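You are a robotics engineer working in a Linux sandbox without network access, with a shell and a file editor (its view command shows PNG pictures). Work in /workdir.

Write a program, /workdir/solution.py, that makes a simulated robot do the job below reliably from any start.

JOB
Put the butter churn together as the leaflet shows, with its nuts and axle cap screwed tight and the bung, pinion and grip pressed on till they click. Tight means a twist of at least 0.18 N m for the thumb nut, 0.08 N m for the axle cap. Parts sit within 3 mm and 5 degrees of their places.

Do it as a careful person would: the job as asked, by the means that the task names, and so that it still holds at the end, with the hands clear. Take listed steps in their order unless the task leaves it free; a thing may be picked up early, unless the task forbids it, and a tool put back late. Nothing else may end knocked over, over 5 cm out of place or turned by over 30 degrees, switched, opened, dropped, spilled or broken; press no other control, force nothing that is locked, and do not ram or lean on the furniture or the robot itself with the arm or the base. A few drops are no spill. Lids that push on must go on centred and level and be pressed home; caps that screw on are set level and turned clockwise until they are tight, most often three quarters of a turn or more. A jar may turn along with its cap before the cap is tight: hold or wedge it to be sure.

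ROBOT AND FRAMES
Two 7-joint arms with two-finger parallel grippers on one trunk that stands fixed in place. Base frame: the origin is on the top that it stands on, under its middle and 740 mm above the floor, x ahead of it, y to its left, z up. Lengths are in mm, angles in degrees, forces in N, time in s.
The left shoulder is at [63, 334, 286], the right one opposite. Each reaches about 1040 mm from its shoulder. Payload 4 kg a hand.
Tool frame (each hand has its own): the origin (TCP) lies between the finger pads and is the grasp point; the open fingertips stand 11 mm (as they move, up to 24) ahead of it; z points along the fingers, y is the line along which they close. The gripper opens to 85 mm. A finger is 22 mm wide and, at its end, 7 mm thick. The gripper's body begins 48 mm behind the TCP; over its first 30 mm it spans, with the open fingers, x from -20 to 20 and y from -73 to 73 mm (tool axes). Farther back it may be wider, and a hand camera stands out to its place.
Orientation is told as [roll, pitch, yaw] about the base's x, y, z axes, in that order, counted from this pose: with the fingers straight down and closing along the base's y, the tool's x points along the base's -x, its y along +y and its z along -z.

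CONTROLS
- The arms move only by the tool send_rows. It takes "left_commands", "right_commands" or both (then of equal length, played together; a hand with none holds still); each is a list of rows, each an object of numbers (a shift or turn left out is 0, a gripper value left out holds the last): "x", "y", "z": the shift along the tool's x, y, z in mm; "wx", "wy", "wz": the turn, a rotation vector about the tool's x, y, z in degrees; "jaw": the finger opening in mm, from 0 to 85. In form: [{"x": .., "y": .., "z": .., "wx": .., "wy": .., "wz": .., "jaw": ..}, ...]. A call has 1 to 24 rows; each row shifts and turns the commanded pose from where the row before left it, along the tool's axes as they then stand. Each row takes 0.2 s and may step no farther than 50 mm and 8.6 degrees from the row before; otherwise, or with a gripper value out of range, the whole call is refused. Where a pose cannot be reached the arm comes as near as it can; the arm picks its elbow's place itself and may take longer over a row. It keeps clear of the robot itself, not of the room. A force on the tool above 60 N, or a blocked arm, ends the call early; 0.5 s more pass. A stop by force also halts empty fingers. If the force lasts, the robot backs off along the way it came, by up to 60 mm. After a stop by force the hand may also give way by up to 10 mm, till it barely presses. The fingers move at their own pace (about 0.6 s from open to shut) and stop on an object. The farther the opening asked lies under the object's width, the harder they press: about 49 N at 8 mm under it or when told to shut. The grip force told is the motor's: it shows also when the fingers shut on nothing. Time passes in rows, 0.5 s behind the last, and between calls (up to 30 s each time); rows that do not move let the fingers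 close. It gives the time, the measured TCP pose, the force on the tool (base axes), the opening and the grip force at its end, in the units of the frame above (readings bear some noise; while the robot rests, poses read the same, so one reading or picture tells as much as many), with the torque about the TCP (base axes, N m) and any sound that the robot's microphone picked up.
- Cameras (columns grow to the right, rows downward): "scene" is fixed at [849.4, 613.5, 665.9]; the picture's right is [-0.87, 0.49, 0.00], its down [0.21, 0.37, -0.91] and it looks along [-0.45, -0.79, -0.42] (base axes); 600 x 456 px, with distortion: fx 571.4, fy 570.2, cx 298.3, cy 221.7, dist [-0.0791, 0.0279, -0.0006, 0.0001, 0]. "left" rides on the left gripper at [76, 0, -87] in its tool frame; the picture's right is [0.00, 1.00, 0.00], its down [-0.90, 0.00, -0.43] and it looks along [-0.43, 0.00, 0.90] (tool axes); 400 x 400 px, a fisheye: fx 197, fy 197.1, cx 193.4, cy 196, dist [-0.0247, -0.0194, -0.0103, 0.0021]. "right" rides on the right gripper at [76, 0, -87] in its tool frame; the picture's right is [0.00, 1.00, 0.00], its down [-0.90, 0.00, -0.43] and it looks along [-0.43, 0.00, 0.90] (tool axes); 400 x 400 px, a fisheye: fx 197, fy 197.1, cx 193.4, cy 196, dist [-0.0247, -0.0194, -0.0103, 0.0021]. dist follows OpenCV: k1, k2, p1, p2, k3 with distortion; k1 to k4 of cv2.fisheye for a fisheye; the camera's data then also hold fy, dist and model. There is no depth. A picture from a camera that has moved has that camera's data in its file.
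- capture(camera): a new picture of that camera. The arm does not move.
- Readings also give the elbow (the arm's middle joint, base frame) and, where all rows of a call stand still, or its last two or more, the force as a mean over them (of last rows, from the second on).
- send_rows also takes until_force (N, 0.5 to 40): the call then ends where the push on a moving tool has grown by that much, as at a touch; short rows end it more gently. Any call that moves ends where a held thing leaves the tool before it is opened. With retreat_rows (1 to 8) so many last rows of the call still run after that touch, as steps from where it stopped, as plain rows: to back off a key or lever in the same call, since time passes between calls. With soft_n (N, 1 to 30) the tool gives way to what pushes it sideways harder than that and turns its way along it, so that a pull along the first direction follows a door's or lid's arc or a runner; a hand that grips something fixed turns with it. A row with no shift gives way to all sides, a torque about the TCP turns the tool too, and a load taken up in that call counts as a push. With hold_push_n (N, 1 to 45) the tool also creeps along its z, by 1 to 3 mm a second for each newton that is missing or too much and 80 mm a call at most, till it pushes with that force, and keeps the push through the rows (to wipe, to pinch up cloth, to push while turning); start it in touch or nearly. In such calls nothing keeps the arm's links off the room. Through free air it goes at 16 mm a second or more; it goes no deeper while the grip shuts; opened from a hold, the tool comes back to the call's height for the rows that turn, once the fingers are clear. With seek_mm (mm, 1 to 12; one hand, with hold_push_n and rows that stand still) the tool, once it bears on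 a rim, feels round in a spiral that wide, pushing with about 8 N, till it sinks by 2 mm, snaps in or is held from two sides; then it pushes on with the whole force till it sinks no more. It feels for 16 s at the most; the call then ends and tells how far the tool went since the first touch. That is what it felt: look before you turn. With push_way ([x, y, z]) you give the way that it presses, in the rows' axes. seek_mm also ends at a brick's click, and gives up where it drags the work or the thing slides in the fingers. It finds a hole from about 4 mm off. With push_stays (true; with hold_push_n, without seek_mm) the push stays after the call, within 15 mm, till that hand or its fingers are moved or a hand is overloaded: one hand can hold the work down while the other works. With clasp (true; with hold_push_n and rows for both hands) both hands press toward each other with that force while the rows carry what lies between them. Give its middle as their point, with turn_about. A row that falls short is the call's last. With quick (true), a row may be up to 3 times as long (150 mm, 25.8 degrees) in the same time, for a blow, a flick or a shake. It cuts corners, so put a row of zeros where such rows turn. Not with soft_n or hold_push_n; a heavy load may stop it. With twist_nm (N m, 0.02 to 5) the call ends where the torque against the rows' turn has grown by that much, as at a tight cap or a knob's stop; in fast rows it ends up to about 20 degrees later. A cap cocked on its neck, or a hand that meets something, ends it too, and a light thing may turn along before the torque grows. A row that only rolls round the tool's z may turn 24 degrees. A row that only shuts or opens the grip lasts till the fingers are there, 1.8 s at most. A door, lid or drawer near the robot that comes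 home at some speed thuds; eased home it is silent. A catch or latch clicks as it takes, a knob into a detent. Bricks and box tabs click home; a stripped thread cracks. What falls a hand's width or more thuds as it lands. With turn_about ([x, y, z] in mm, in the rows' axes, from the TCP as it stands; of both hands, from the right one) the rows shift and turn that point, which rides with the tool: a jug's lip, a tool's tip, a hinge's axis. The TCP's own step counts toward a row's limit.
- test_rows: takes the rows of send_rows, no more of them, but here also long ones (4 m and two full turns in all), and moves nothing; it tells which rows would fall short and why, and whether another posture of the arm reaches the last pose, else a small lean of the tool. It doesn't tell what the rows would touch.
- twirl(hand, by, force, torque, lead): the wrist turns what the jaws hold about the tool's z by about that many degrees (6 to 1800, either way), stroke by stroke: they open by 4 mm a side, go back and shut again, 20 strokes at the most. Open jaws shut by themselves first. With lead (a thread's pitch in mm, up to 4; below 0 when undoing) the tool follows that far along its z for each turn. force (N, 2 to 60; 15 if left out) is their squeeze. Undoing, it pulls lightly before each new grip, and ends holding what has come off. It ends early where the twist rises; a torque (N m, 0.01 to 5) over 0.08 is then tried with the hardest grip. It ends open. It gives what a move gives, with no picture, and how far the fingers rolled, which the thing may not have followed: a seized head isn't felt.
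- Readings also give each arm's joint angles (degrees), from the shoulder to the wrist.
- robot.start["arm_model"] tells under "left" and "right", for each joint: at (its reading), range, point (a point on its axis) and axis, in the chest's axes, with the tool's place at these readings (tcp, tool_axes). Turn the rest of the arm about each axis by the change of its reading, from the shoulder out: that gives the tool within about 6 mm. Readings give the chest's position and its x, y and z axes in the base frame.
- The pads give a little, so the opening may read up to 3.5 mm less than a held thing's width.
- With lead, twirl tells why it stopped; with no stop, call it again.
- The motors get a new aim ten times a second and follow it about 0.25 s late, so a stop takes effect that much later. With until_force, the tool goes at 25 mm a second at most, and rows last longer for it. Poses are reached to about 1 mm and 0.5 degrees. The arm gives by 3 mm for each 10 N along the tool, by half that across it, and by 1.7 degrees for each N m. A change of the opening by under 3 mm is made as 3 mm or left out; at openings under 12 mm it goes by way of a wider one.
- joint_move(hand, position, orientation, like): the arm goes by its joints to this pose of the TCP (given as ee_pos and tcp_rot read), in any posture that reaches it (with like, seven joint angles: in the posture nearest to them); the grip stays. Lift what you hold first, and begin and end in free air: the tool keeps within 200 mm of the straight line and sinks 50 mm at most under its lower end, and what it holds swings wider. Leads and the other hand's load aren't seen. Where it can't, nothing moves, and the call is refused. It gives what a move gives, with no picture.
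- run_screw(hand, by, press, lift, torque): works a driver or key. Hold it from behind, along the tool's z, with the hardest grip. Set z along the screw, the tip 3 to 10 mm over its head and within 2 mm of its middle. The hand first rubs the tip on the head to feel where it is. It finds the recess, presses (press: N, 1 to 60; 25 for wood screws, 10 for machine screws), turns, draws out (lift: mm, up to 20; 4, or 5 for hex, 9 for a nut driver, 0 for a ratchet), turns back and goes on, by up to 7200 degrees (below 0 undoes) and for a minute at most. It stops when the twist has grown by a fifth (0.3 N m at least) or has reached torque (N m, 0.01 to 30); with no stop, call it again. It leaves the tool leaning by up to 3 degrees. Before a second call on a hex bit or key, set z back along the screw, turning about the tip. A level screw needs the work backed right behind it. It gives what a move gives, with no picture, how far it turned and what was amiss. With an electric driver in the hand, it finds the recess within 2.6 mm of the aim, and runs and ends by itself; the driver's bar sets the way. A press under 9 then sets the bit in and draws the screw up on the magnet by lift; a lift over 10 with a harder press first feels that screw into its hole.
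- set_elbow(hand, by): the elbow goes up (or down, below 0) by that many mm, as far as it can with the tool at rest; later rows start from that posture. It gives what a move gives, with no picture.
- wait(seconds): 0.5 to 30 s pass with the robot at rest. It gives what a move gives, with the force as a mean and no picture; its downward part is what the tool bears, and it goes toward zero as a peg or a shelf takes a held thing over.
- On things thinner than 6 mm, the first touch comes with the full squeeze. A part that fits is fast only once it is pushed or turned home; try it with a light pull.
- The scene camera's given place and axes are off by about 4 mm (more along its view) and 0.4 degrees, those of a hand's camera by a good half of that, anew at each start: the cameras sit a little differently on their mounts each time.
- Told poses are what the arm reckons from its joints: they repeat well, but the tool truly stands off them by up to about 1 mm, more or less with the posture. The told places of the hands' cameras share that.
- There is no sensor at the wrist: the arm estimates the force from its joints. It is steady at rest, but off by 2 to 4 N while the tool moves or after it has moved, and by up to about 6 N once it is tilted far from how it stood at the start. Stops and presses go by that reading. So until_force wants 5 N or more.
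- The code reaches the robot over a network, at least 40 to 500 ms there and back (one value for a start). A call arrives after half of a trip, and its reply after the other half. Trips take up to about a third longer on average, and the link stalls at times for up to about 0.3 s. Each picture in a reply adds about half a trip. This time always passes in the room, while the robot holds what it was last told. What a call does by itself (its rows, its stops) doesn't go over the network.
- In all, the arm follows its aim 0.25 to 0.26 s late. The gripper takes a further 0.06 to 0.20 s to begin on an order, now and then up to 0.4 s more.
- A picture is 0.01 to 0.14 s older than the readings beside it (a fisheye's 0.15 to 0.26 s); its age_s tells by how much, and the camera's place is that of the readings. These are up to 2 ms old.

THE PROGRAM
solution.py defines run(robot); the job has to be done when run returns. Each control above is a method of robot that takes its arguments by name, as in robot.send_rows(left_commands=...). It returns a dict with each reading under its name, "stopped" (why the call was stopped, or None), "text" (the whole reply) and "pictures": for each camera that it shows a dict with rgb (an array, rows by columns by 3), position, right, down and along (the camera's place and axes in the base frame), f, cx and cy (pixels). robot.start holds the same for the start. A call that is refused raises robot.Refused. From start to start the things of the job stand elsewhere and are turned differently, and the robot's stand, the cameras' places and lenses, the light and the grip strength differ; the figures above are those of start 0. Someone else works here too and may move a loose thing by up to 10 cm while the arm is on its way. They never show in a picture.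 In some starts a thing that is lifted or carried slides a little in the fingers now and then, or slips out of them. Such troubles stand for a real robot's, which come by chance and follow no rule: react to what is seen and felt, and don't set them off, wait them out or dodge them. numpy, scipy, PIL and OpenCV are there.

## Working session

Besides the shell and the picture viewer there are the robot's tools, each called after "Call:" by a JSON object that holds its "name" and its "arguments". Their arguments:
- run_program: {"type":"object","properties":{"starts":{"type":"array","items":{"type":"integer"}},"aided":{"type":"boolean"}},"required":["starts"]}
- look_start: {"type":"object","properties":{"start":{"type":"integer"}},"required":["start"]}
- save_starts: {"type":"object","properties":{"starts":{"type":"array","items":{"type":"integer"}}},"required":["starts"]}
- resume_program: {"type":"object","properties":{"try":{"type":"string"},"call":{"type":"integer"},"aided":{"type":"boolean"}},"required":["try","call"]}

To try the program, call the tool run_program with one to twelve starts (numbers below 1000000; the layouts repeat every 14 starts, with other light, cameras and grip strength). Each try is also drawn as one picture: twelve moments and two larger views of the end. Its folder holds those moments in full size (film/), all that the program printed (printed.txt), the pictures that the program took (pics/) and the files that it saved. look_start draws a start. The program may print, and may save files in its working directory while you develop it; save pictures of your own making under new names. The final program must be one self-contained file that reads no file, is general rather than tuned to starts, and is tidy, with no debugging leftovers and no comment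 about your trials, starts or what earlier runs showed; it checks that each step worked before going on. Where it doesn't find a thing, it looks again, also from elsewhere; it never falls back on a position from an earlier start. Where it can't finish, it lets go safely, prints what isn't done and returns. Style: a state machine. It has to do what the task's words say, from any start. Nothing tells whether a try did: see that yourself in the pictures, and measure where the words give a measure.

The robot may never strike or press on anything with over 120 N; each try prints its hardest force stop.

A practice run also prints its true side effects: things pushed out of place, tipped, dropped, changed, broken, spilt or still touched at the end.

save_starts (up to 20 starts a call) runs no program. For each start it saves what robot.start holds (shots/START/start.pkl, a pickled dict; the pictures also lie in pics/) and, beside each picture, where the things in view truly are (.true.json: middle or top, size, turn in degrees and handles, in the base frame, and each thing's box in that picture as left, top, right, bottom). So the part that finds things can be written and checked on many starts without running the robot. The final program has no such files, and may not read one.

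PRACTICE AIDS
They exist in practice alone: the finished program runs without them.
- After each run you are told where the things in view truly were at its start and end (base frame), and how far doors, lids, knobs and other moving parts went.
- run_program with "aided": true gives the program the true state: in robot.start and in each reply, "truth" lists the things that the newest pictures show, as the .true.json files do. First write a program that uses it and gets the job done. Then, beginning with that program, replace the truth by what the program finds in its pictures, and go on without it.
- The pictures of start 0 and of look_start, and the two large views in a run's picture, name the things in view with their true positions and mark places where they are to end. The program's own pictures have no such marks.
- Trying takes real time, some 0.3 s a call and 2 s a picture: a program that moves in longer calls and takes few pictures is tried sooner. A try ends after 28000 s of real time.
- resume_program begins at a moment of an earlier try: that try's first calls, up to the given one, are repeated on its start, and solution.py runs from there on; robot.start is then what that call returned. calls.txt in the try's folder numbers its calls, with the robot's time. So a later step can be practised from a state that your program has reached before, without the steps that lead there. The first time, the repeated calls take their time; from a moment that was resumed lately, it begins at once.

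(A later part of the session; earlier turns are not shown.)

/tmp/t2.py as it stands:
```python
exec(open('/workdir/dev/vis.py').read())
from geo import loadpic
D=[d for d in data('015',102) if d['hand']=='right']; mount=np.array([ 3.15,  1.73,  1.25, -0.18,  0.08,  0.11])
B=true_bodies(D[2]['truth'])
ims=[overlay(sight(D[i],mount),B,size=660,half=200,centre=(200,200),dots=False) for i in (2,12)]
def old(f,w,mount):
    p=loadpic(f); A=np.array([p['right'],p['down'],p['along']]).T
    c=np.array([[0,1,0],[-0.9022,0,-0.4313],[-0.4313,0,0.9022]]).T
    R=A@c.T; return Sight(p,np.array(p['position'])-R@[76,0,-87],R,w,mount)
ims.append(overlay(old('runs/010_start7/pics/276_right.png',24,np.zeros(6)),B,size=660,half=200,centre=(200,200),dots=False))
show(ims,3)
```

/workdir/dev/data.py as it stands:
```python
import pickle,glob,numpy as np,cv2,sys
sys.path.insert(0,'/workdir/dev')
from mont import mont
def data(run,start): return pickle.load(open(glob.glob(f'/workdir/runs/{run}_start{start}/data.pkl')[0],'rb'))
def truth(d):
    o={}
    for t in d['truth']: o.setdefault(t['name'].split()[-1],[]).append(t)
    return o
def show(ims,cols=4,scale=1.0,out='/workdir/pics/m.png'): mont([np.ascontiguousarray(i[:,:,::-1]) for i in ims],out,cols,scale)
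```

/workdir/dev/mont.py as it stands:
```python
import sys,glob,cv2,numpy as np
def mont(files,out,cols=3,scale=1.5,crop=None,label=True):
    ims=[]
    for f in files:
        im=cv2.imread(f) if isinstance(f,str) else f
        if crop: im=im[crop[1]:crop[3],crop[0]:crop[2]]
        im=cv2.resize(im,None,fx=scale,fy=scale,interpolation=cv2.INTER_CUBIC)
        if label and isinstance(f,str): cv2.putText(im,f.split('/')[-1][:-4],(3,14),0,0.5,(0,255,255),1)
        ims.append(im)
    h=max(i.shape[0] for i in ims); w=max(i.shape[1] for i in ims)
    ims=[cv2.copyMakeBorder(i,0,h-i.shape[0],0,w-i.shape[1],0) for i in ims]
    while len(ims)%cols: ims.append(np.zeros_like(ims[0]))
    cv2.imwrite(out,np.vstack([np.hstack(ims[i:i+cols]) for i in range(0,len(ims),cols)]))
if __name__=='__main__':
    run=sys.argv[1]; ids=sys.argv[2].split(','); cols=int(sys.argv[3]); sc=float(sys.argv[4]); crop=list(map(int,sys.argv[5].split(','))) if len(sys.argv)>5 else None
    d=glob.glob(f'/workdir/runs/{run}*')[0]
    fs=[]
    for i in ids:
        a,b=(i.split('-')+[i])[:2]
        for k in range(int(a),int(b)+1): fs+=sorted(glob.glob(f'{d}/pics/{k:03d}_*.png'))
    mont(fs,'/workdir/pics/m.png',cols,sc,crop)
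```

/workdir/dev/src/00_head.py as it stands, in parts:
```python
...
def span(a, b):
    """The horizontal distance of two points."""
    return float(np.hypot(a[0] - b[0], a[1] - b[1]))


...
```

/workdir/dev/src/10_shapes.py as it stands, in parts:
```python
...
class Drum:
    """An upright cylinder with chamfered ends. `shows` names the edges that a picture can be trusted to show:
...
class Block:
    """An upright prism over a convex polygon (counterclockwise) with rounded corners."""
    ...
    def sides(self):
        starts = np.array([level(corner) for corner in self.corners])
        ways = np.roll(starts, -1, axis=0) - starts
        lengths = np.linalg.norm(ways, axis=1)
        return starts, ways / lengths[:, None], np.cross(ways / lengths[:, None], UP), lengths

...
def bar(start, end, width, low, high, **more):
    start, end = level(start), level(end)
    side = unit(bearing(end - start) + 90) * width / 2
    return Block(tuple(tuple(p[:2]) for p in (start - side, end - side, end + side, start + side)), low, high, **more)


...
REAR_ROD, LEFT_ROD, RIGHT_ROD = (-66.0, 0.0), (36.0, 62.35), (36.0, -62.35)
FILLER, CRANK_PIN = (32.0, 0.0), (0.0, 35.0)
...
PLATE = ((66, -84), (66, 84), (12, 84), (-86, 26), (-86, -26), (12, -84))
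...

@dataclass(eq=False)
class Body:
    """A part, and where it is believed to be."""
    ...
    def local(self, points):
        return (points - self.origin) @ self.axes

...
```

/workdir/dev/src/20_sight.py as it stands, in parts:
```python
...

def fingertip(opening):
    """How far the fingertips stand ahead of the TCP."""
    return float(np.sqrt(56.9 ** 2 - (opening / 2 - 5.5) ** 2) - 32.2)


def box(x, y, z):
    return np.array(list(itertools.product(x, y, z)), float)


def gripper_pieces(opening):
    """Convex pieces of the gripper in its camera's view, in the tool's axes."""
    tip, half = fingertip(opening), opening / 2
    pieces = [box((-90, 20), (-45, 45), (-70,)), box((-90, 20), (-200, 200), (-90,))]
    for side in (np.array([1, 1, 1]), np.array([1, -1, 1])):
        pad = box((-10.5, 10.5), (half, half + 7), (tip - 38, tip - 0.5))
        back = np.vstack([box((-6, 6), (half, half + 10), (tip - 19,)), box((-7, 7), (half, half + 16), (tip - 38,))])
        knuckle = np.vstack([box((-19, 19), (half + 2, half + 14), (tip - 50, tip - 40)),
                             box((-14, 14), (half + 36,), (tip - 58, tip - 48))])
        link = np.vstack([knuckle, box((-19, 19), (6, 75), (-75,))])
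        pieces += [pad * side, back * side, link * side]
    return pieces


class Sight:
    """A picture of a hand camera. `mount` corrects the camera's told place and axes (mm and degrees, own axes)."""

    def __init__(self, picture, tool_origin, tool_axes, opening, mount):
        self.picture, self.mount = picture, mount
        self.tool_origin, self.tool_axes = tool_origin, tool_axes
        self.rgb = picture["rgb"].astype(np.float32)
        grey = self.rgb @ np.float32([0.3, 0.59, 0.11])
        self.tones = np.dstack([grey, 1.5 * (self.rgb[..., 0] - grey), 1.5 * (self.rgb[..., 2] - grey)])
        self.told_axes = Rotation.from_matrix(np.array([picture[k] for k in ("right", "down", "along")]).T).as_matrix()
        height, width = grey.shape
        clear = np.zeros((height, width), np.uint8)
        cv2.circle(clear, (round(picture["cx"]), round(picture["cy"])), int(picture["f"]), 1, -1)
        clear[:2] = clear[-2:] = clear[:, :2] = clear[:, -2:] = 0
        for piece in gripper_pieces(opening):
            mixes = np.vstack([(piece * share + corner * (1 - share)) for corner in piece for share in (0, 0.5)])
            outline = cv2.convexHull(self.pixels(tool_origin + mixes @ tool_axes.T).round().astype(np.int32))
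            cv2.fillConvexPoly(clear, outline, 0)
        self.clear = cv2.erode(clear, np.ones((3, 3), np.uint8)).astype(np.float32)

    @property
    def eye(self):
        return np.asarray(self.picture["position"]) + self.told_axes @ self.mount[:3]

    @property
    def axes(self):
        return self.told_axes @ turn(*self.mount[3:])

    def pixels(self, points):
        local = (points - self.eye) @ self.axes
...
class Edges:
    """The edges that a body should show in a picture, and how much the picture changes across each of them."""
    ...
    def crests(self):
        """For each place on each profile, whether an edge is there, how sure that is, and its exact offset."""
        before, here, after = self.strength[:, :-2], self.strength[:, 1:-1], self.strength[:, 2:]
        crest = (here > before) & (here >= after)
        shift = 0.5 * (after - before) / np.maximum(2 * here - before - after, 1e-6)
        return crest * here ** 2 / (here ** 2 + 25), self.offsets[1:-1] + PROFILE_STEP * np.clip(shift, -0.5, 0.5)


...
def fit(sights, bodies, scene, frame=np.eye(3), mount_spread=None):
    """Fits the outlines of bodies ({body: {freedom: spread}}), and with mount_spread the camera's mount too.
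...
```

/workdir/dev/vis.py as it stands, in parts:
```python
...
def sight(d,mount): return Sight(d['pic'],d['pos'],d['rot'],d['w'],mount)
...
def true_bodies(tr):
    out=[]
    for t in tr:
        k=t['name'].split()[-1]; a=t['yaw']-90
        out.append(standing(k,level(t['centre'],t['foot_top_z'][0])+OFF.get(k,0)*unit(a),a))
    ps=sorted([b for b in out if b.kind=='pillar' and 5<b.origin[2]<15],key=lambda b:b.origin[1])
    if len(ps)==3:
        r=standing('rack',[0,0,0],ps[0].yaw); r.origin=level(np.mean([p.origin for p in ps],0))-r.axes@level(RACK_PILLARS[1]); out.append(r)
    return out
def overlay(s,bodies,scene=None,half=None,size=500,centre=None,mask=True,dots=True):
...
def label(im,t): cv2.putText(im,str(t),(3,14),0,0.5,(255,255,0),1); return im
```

View /workdir/pics/m.png

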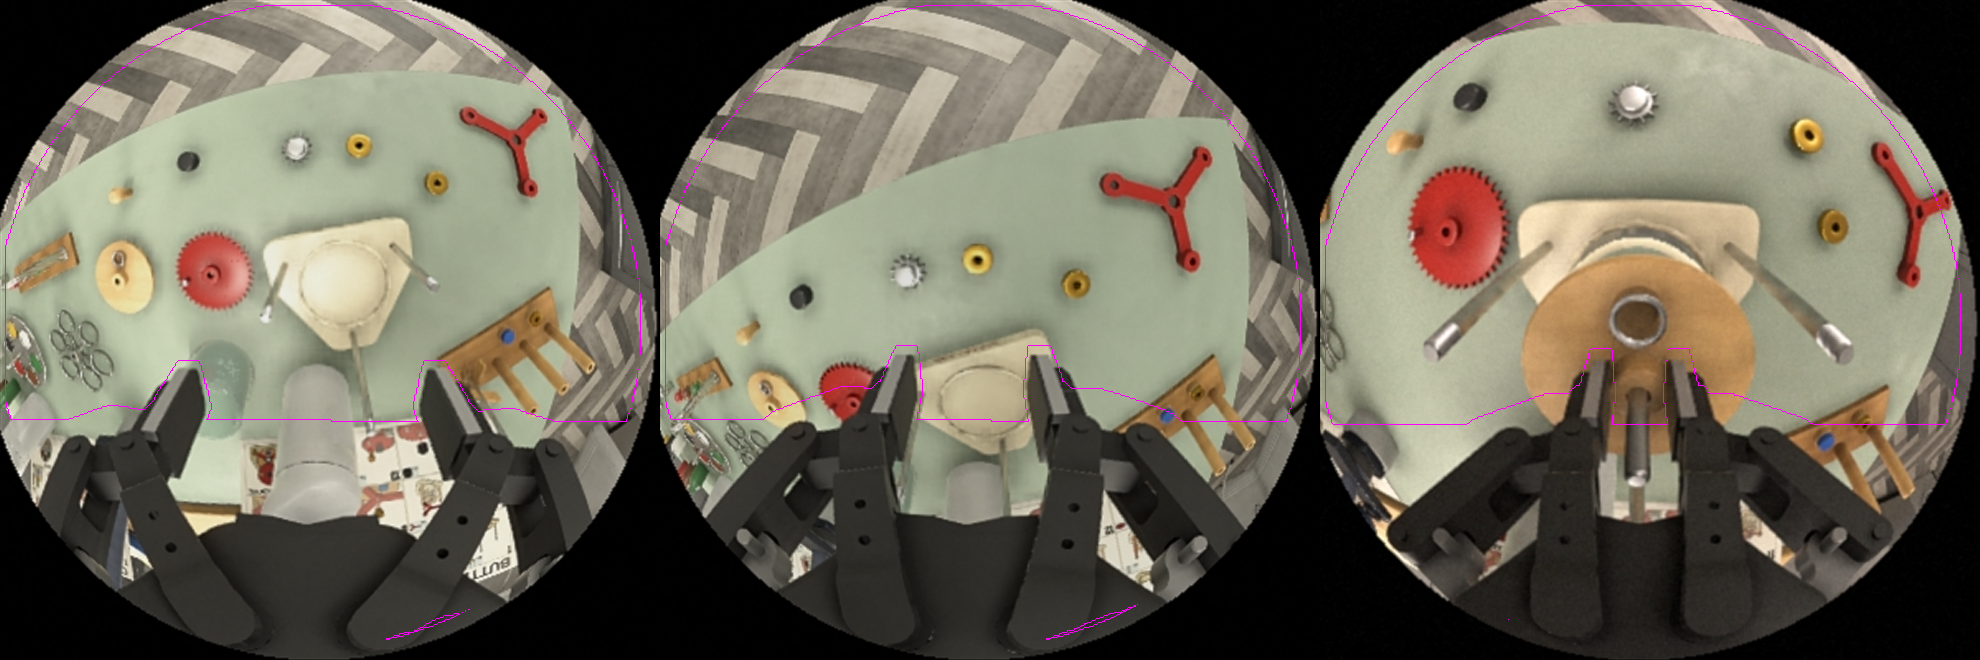

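```bash
cd /workdir; python3 - <<'E'
f='dev/src/20_sight.py'; s=open(f).read()
a=s.index('def gripper_pieces'); b=s.index('class Sight')
s=s[:a]+s[b:]
a=s.index('        height, width = grey.shape'); b=s.index('    @property\n    def eye')
s=s[:a]+'''        self.clear = self.unmasked(opening)

    def unmasked(self, opening):
        """1 where the picture shows the room, 0 outside the lens's circle and on the gripper."""
        height, width = self.rgb.shape[:2]
        clear = np.zeros((height, width), np.uint8)
        cv2.circle(clear, (round(self.picture["cx"]), round(self.picture["cy"])), int(self.picture["f"]), 1, -1)
        clear[:2] = clear[:, :2] = clear[:, -2:] = clear[PALM_ROW:] = 0
        tip, half = fingertip(opening), opening / 2
        for side, border in ((-1, 0), (1, width)):
            pad = box((-9.5, 9.5), (half, half + 7), (tip - 38, tip - 0.5))
            back = np.vstack([box((6,), (half, half + 9), (tip - 19,)), box((7,), (half, half + 15), (tip - 38,))])
            knuckle = np.array([(7, half + 1, tip - 38), (-9.5, half, tip - 38), (19, half / 2 + 1, -55)])
            pad, back, knuckle = (self.pixels(self.tool_origin + (piece * (1, side, 1)) @ self.tool_axes.T)
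                                  for piece in (pad, back, knuckle))
            for outline in (pad, back, np.vstack([knuckle, (border, knuckle[0, 1] - 4), (border, height)])):
                cv2.fillConvexPoly(clear, cv2.convexHull(outline.round().astype(np.int32)), 0)
        return cv2.erode(clear, np.ones((3, 3), np.uint8)).astype(np.float32)

'''+s[b:]
s=s.replace("def fingertip(opening):","PALM_ROW = 308\n\n\ndef fingertip(opening):",1)
open(f,'w').write(s)
E
python3 /tmp/t2.py
cat > dev/tune.py <<'E'
exec(open('/workdir/dev/vis.py').read())
import collections
def calibrated(run,st,hand='right'):
    D=[d for d in data(run,st) if d['hand']==hand]; mount=np.zeros(6)
    S=[sight(d,mount) for d in D if d['tag'] in('survey','base','lsurvey')]
    B=true_bodies(D[2]['truth']); use=[b for b in B if b.kind in('base','wheel','bridge')]
    for k in range(2): fit(S,{b:dict(x=5,y=5,yaw=3,swell=.3) for b in use},B,mount_spread=(3,3,3,.3,.3,.3))
    return D,mount
ACC=collections.defaultdict(list)
def gather(s,b,B,spreads=dict(x=3,y=3,yaw=3)):
    r=fit([s],{b:spreads},B)
    kind=b.kind
    for i,sol in enumerate(SHAPES[kind]):
        for c in sol.shows:
            SHAPES['_']=(replace(sol,shows=c,opaque=False),Drum(1,0,b.top-b.origin[2],shows='',opaque=False))
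            q=Body('_',b.origin,b.axes)
            try: e=Edges(s,q,list({b,*B}),4)
            except ValueError: continue
            if not len(e.points): continue
            sure,off=e.crests(); l=sure*np.exp(-.5*(off/1.3)**2); j=l.argmax(1); n=np.arange(len(j))
            loc=b.local(e.points); pull=e.by_body[:,:3]@b.axes
            if isinstance(sol,Block):
                co,_,outs,_=sol.sides(); side=(loc@outs.T-(co*outs).sum(1)).argmax(1)
            else: side=0*j
            for sd in set(side):
                m=side==sd; ACC[kind,i,c,sd].append(np.c_[e.by_body[m,6],pull[m,2],pull[m,:2],off[n,j][m],l[n,j][m]])
    return r
def report():
    for k in sorted(ACC):
        a=np.vstack(ACC[k]); w=a[:,5]*(a[:,5]>.1); sol=SHAPES[k[0]][k[1]]
        cols=[0,1] if isinstance(sol,Block) or not (sol.x or sol.y) else [0,1,2,3]
        A=a[:,cols]; x=np.linalg.solve((A.T*w)@A+np.eye(len(cols))*2,A.T@(w*a[:,4])); res=a[:,4]-A@x
        print(k[0],k[1],k[2],k[3],'n',len(a),'seen %.2f'%a[:,5].mean(),'out,z,x,y',x,'rms px %.2f'%np.sqrt((w*res**2).sum()/w.sum()))
if __name__=='__main__':
    kinds=sys.argv[1].split(',')
    for st in range(100,108):
      for hand in ('right','left'):
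        D,mount=calibrated('015',st,hand)
        for d in D:
            s=sight(d,mount); B=true_bodies(d['truth'])
            for b in B:
                c=b.at((0,0),b.top-b.origin[2]); 
                if b.kind in kinds and np.linalg.norm(c-s.eye)<(300 if b.kind in('base','rack','jar') else 230) and span(c,s.eye)<0.9*(s.eye[2]-b.origin[2]): gather(s,b,B)
    report()
E
python3 dev/tune.py base,rack,jar,dasher,lid,bung,pillar,bridge,bush,nut,pinion,wheel,cap,grip
```

```text
Traceback (most recent call last):
  File "/workdir/dev/tune.py", line 42, in <module>
    c=b.at((0,0),b.top-b.origin[2]);
                 ^^^^^
  File "/workdir/dev/src/10_shapes.py", line 145, in top
    return self.origin[2] + max(solid.high for solid in self.solids)
                                                        ^^^^^^^^^^^
  File "/workdir/dev/src/10_shapes.py", line 133, in solids
    return SHAPES[self.kind]
           ~~~~~~^^^^^^^^^^^
KeyError: 'handle'
```

View /workdir/pics/m.png

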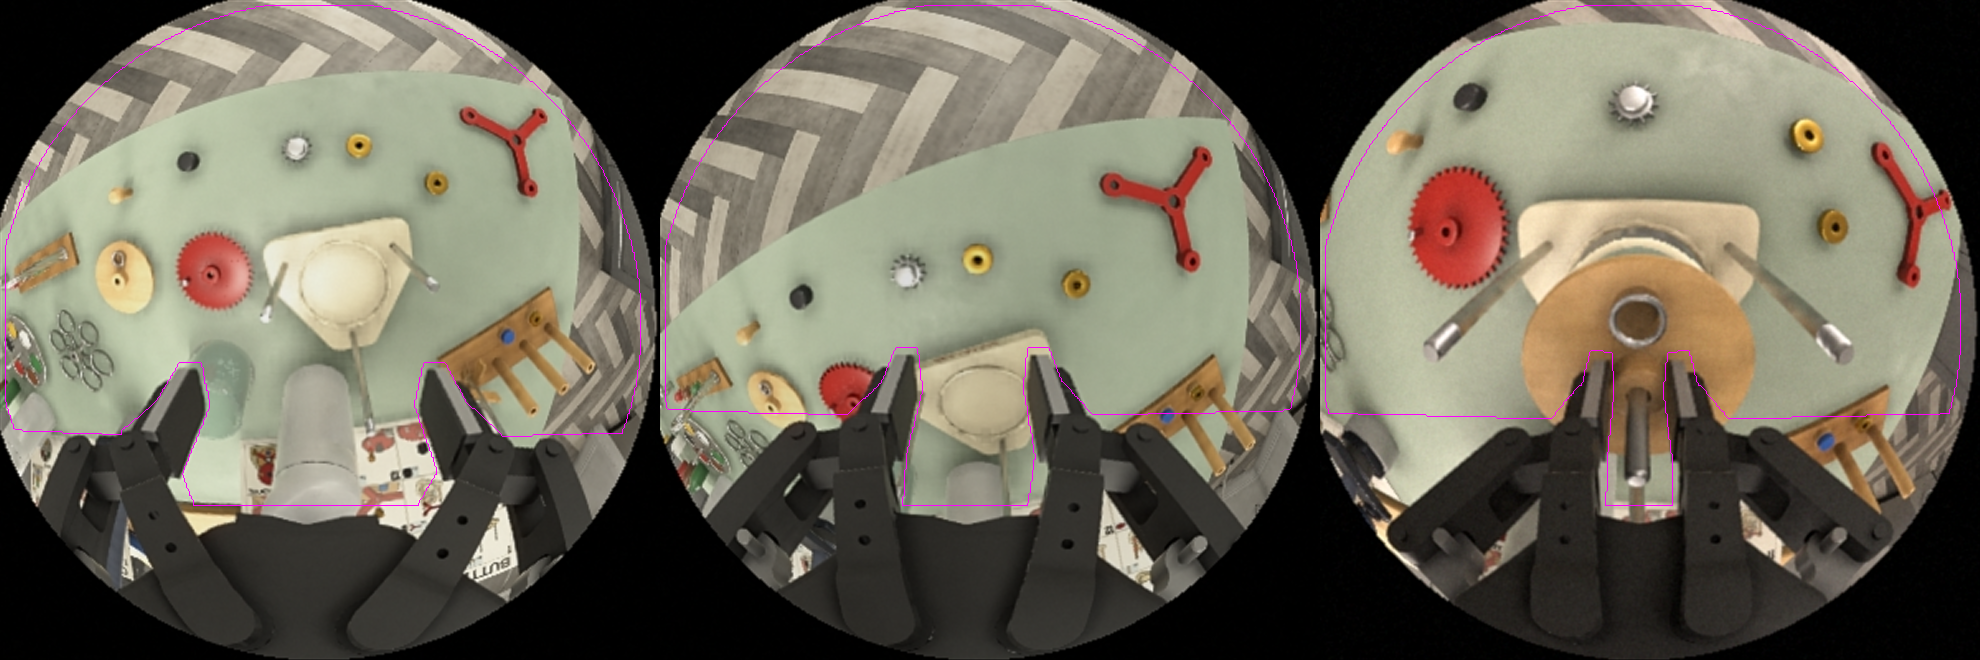

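```bash
cd /workdir; python3 - <<'E'
f='dev/vis.py'; s=open(f).read()
s=s.replace("        k=t['name'].split()[-1]; a=t['yaw']-90\n","        if t['name'] not in NAMES: continue\n        k=t['name'].split()[-1]; a=t['yaw']-90\n")
s=s.replace("OFF=","NAMES=['axle cap', 'bearing bush', 'churn base', 'churn jar', 'churn lid', 'crank grip', 'filler bung', 'gear bridge', 'gear wheel', 'paddle dasher', 'pillar', 'pinion', 'thumb nut']\nOFF=")
open(f,'w').write(s)
import sys; sys.path.insert(0,'dev')
from data import *
print({(t['name'],tuple(t['size'])) for s in (100,103) for d in data('015',s) for t in d['truth']})
E
python3 dev/tune.py base,rack,jar,dasher,lid,bung,pillar,bridge,bush,nut,pinion,wheel,cap,grip
```

```text
{('axle cap', (24.0, 24.0, 19.0)), ('thumb nut', (28.0, 28.0, 14.0)), ('pinion', (34.0, 34.0, 23.0)), ('gear bridge', (148.0, 125.0, 19.0)), ('churn lid', (102.0, 101.0, 25.0)), ('pillar', (18.0, 17.0, 120.0)), ('gear wheel', (102.0, 103.0, 24.0)), ('churn base', (168.0, 152.0, 192.0)), ('loop handle', (52.0, 24.0, 143.0)), ('paddle dasher', (70.0, 70.0, 149.0)), ('filler bung', (21.0, 21.0, 17.0)), ('churn jar', (96.0, 96.0, 95.0)), ('bearing bush', (22.0, 21.0, 18.0)), ('crank grip', (20.0, 20.0, 40.0))}
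base 0 b 0 n 3431 seen 0.81 out,z,x,y [-0.4  2.8] rms px 0.39
base 0 b 1 n 263 seen 0.58 out,z,x,y [-0.68  0.97] rms px 0.74
base 0 b 2 n 530 seen 0.61 out,z,x,y [-1.65  0.54] rms px 0.70
base 0 b 3 n 49 seen 0.72 out,z,x,y [-0.81  0.26] rms px 0.52
base 0 b 4 n 693 seen 0.51 out,z,x,y [-0.25  2.06] rms px 0.72
base 0 b 5 n 268 seen 0.35 out,z,x,y [-1.01  1.2 ] rms px 0.45
base 0 t 0 n 4587 seen 0.92 out,z,x,y [ 0.31 -1.56] rms px 0.30
base 0 t 1 n 794 seen 0.94 out,z,x,y [-0.03 -1.16] rms px 0.21
base 0 t 2 n 2739 seen 0.92 out,z,x,y [ 0.75 -1.43] rms px 0.24
base 0 t 3 n 775 seen 0.91 out,z,x,y [ 0.35 -1.44] rms px 0.25
base 0 t 4 n 2790 seen 0.92 out,z,x,y [ 0.5 -0.9] rms px 0.25
base 0 t 5 n 881 seen 0.93 out,z,x,y [-0.06 -0.68] rms px 0.22
base 1 s 0 n 7481 seen 0.74 out,z,x,y [-0.18  0.    0.12  0.01] rms px 0.49
base 1 t 0 n 483 seen 0.65 out,z,x,y [-0.29  0.09 -0.23  0.06] rms px 0.79
base 2 s 0 n 4204 seen 0.85 out,z,x,y [-0.24  0.    0.02  0.01] rms px 0.39
base 2 t 0 n 641 seen 0.70 out,z,x,y [-0.21  0.65 -0.07 -0.03] rms px 0.76
base 3 s 0 n 4407 seen 0.80 out,z,x,y [-0.16 -0.    0.06  0.02] rms px 0.41
base 3 t 0 n 547 seen 0.64 out,z,x,y [-0.12  0.65  0.07  0.13] rms px 0.74
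bridge 0 b 0 n 84 seen 0.80 out,z,x,y [-0.13  0.29] rms px 0.60
bridge 0 h 0 n 265 seen 0.84 out,z,x,y [-0.02 -1.57] rms px 0.35
bridge 0 s 0 n 6 seen 0.50 out,z,x,y [ 0.35 -0.  ] rms px 0.38
bridge 0 t 0 n 500 seen 0.45 out,z,x,y [ 0.68 -1.06] rms px 0.53
bridge 1 b 0 n 129 seen 0.88 out,z,x,y [-0.63 -0.39  0.46  0.06] rms px 0.26
bridge 1 h 0 n 165 seen 0.88 out,z,x,y [ 0.54 -0.26 -0.03  0.04] rms px 0.24
bridge 1 s 0 n 131 seen 0.91 out,z,x,y [-0.37 -0.    0.25  0.06] rms px 0.26
bridge 1 t 0 n 428 seen 0.86 out,z,x,y [-0.12 -0.72  0.08 -0.04] rms px 0.35
bridge 2 b 0 n 128 seen 0.88 out,z,x,y [-0.27  0.31 -0.02  0.17] rms px 0.28
bridge 2 h 0 n 165 seen 0.92 out,z,x,y [ 0.29 -0.36  0.06  0.09] rms px 0.26
bridge 2 s 0 n 17 seen 0.95 out,z,x,y [ 0.    0.   -0.09  0.03] rms px 0.27
bridge 2 t 0 n 428 seen 0.80 out,z,x,y [ 0.05 -0.78  0.06  0.04] rms px 0.40
bridge 3 b 0 n 116 seen 0.83 out,z,x,y [ 0.01  0.3  -0.33 -0.52] rms px 0.27
bridge 3 h 0 n 147 seen 0.91 out,z,x,y [ 0.34  0.03  0.09 -0.12] rms px 0.26
bridge 3 s 0 n 17 seen 0.94 out,z,x,y [ 0.14  0.   -0.21  0.02] rms px 0.26
bridge 3 t 0 n 381 seen 0.75 out,z,x,y [ 0.01 -0.16  0.15  0.13] rms px 0.37
bridge 4 b 0 n 24 seen 0.85 out,z,x,y [-0.48  0.19] rms px 0.11
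bridge 4 t 0 n 219 seen 0.95 out,z,x,y [-0.02 -0.09] rms px 0.23
bridge 4 t 2 n 219 seen 0.96 out,z,x,y [-0.09 -0.11] rms px 0.18
bridge 5 b 0 n 225 seen 0.80 out,z,x,y [-0.56  0.02] rms px 0.26
bridge 5 b 2 n 28 seen 0.83 out,z,x,y [-0.54  0.05] rms px 0.22
bridge 5 t 0 n 253 seen 0.60 out,z,x,y [-0.   -0.48] rms px 0.89
bridge 5 t 2 n 253 seen 0.95 out,z,x,y [ 0.22 -0.77] rms px 0.16
bridge 6 b 2 n 253 seen 0.58 out,z,x,y [-0.66  0.06] rms px 0.37
bridge 6 t 0 n 253 seen 0.97 out,z,x,y [-0.02 -0.17] rms px 0.14
bridge 6 t 2 n 253 seen 0.74 out,z,x,y [ 0.16 -0.06] rms px 0.59
cap 0 b 0 n 475 seen 0.90 out,z,x,y [-0.47 -0.37] rms px 0.24
cap 0 s 0 n 180 seen 0.92 out,z,x,y [-0.31  0.  ] rms px 0.24
cap 0 t 0 n 899 seen 0.70 out,z,x,y [-0.19 -0.48] rms px 0.49
dasher 0 s 0 n 912 seen 0.87 out,z,x,y [-0.25 -0.  ] rms px 0.32
dasher 0 t 0 n 141 seen 0.64 out,z,x,y [-0.27 -0.17] rms px 0.69
grip 0 s 0 n 56 seen 0.95 out,z,x,y [0.06 0.  ] rms px 0.16
grip 0 t 0 n 655 seen 0.74 out,z,x,y [0.3 0.2] rms px 0.51
grip 1 b 0 n 288 seen 0.87 out,z,x,y [-0.15 -0.8 ] rms px 0.32
grip 1 s 0 n 132 seen 0.90 out,z,x,y [-0.11 -0.  ] rms px 0.33
jar 0 b 0 n 1851 seen 0.61 out,z,x,y [-0.15 -0.37] rms px 0.60
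jar 0 s 0 n 600 seen 0.60 out,z,x,y [-0.01  0.  ] rms px 0.75
jar 0 t 0 n 1580 seen 0.62 out,z,x,y [0.13 0.59] rms px 0.63
lid 0 b 0 n 622 seen 0.65 out,z,x,y [-0.19  4.17] rms px 0.57
lid 0 s 0 n 22 seen 0.82 out,z,x,y [0.25 0.  ] rms px 0.21
lid 0 t 0 n 1698 seen 0.85 out,z,x,y [ 0.26 -0.07] rms px 0.31
lid 1 h 0 n 176 seen 0.86 out,z,x,y [ 0.36 -0.4 ] rms px 0.26
lid 1 s 0 n 68 seen 0.60 out,z,x,y [-0.09 -0.  ] rms px 0.59
lid 1 t 0 n 453 seen 0.57 out,z,x,y [-0.2  -0.79] rms px 0.54
lid 2 h 0 n 302 seen 0.70 out,z,x,y [-0.12 -0.48 -0.15 -0.15] rms px 0.80
lid 2 t 0 n 396 seen 0.61 out,z,x,y [-0.21  0.1  -0.66  0.1 ] rms px 0.77
nut 0 b 0 n 371 seen 0.37 out,z,x,y [-0.82  0.25] rms px 0.51
nut 0 h 0 n 191 seen 0.92 out,z,x,y [ 0.21 -0.47] rms px 0.38
nut 0 s 0 n 64 seen 0.71 out,z,x,y [-0.56  0.  ] rms px 0.63
nut 0 t 0 n 679 seen 0.84 out,z,x,y [-0.4  -0.31] rms px 0.47
pillar 0 h 0 n 597 seen 0.92 out,z,x,y [ 0.3  -0.43] rms px 0.28
pillar 0 s 0 n 2707 seen 0.76 out,z,x,y [-0.16  0.  ] rms px 0.41
pillar 0 t 0 n 1133 seen 0.85 out,z,x,y [-0.12  0.08] rms px 0.39
pinion 0 s 0 n 42 seen 0.74 out,z,x,y [-0.01 -0.  ] rms px 0.76
pinion 0 t 0 n 248 seen 0.76 out,z,x,y [-0.01  0.01] rms px 0.63
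rack 0 b 0 n 612 seen 0.82 out,z,x,y [-0.41  0.02] rms px 0.50
rack 0 t 0 n 1163 seen 0.85 out,z,x,y [-0.02 -0.81] rms px 0.50
rack 0 t 1 n 462 seen 0.65 out,z,x,y [0.38 0.41] rms px 0.63
rack 0 t 2 n 792 seen 0.82 out,z,x,y [-0.08 -0.71] rms px 0.34
rack 0 t 3 n 394 seen 0.92 out,z,x,y [0.39 0.2 ] rms px 0.15
wheel 0 t 0 n 871 seen 0.64 out,z,x,y [-0.07  0.08] rms px 0.85
wheel 1 h 0 n 88 seen 0.52 out,z,x,y [ 0.03 -0.1 ] rms px 0.97
wheel 1 s 0 n 20 seen 0.59 out,z,x,y [-0.4  0. ] rms px 0.75
wheel 1 t 0 n 214 seen 0.63 out,z,x,y [-0.05 -0.67] rms px 0.72
wheel 2 s 0 n 34 seen 0.60 out,z,x,y [-0.17  0.   -0.35 -0.32] rms px 0.86
wheel 2 t 0 n 61 seen 0.65 out,z,x,y [ 0.07 -0.18 -0.09 -0.4 ] rms px 0.73
```

```bash
cd /workdir; python3 - <<'E'
f='dev/src/10_shapes.py'; s=open(f).read()
a=s.index('PLATE ='); b=s.index('@dataclass(eq=False)')
s=s[:a]+'''PLATE = ((66.3, -84), (66.3, 84), (11, 84), (-86.3, 27), (-86.3, -27), (11, -84))

SHAPES = {
    "base": (Block(PLATE, 2.8, 18.7, rounding=12), Drum(3.85, 20, 192, *REAR_ROD, chamfer=0.7, shows="ts"),
             *(Drum(3.85, 20, 163, *rod, chamfer=0.4, shows="ts") for rod in (LEFT_ROD, RIGHT_ROD))),
    "rack": (bar((0, -104.3), (0, 104.3), 90, 0, 9.5, rounding=2),),
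    "jar": (Drum(48, 0, 95, shows="tbs", opaque=False),),
    "dasher": (Drum(3.8, 70, 149, chamfer=1, shows="ts"), Drum(35, 15, 70, shows="", opaque=False)),
    "lid": (Drum(51.1, 5, 11), Drum(11.9, 11, 25, bore=4.4, chamfer=0.5, shows="tsh"),
            Drum(10.4, 11, 25, *FILLER, bore=8.1, shows="th")),
    "bung": (Drum(10.5, 9, 17, chamfer=1),),
    "pillar": (Drum(8.85, 0, 120, bore=4.4, shows="tsh"),),
    "bridge": (Drum(14.5, 0, 11, bore=7.5), Drum(11.8, 0, 18.7, *REAR_ROD, bore=4.3),
               *(Drum(12, 0, 10, *rod, bore=4.4) for rod in (LEFT_ROD, RIGHT_ROD)),
               *(bar((0, 0), rod, 16, 0, 9.5, rounding=14) for rod in (REAR_ROD, LEFT_ROD, RIGHT_ROD))),
    "bush": (Drum(11, 12, 18, bore=4.3),),
    "nut": (Drum(13.6, 3, 14, bore=4.1, chamfer=1),),
    "pinion": (Drum(9.7, 10, 23, chamfer=1, shows="ts"), Drum(17, 0, 10, shows="", opaque=False)),
    "wheel": (Drum(46, 0, 9, shows="t"), Drum(11, 9, 17, bore=4.5, shows="tsh"),
              Drum(3.5, 9, 24, *CRANK_PIN, shows="ts")),
    "cap": (Drum(11.7, 0, 19, chamfer=1.5),),
    "grip": (Drum(10.1, 27, 33, shows="ts"), Drum(6.9, 0, 16, shows="bs"), Drum(7, 16, 40, shows="")),
}


'''+s[b:]
open(f,'w').write(s)
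E
cat > /tmp/t3.py <<'E'
exec(open('/workdir/dev/tune.py').read().split("if __name__")[0])
ims=[]
for st in (102,104):
    D,mount=calibrated('015',st)
    for k,tag in (('lid','lid'),('wheel','wheel'),('grip','grip'),('cap','cap'),('pinion','pinion'),('nut','nut'),('bung','bung'),('bush','bung'),('dasher','dasher')):
        d=[x for x in D if x['tag']==tag][0]; s=sight(d,mount); B=true_bodies(d['truth']); b=min([b for b in B if b.kind==k],key=lambda b:span(b.origin,s.eye))
        r=fit([s],{b:dict(x=2,y=2,yaw=3)},B); ims.append(label(overlay(s,[b],B,size=330,mask=False),f'{k} {r[0][0]:.2f} {r[0][1]}'))
show(ims,6)
E
python3 /tmp/t3.py
```

```text
(no output)
```

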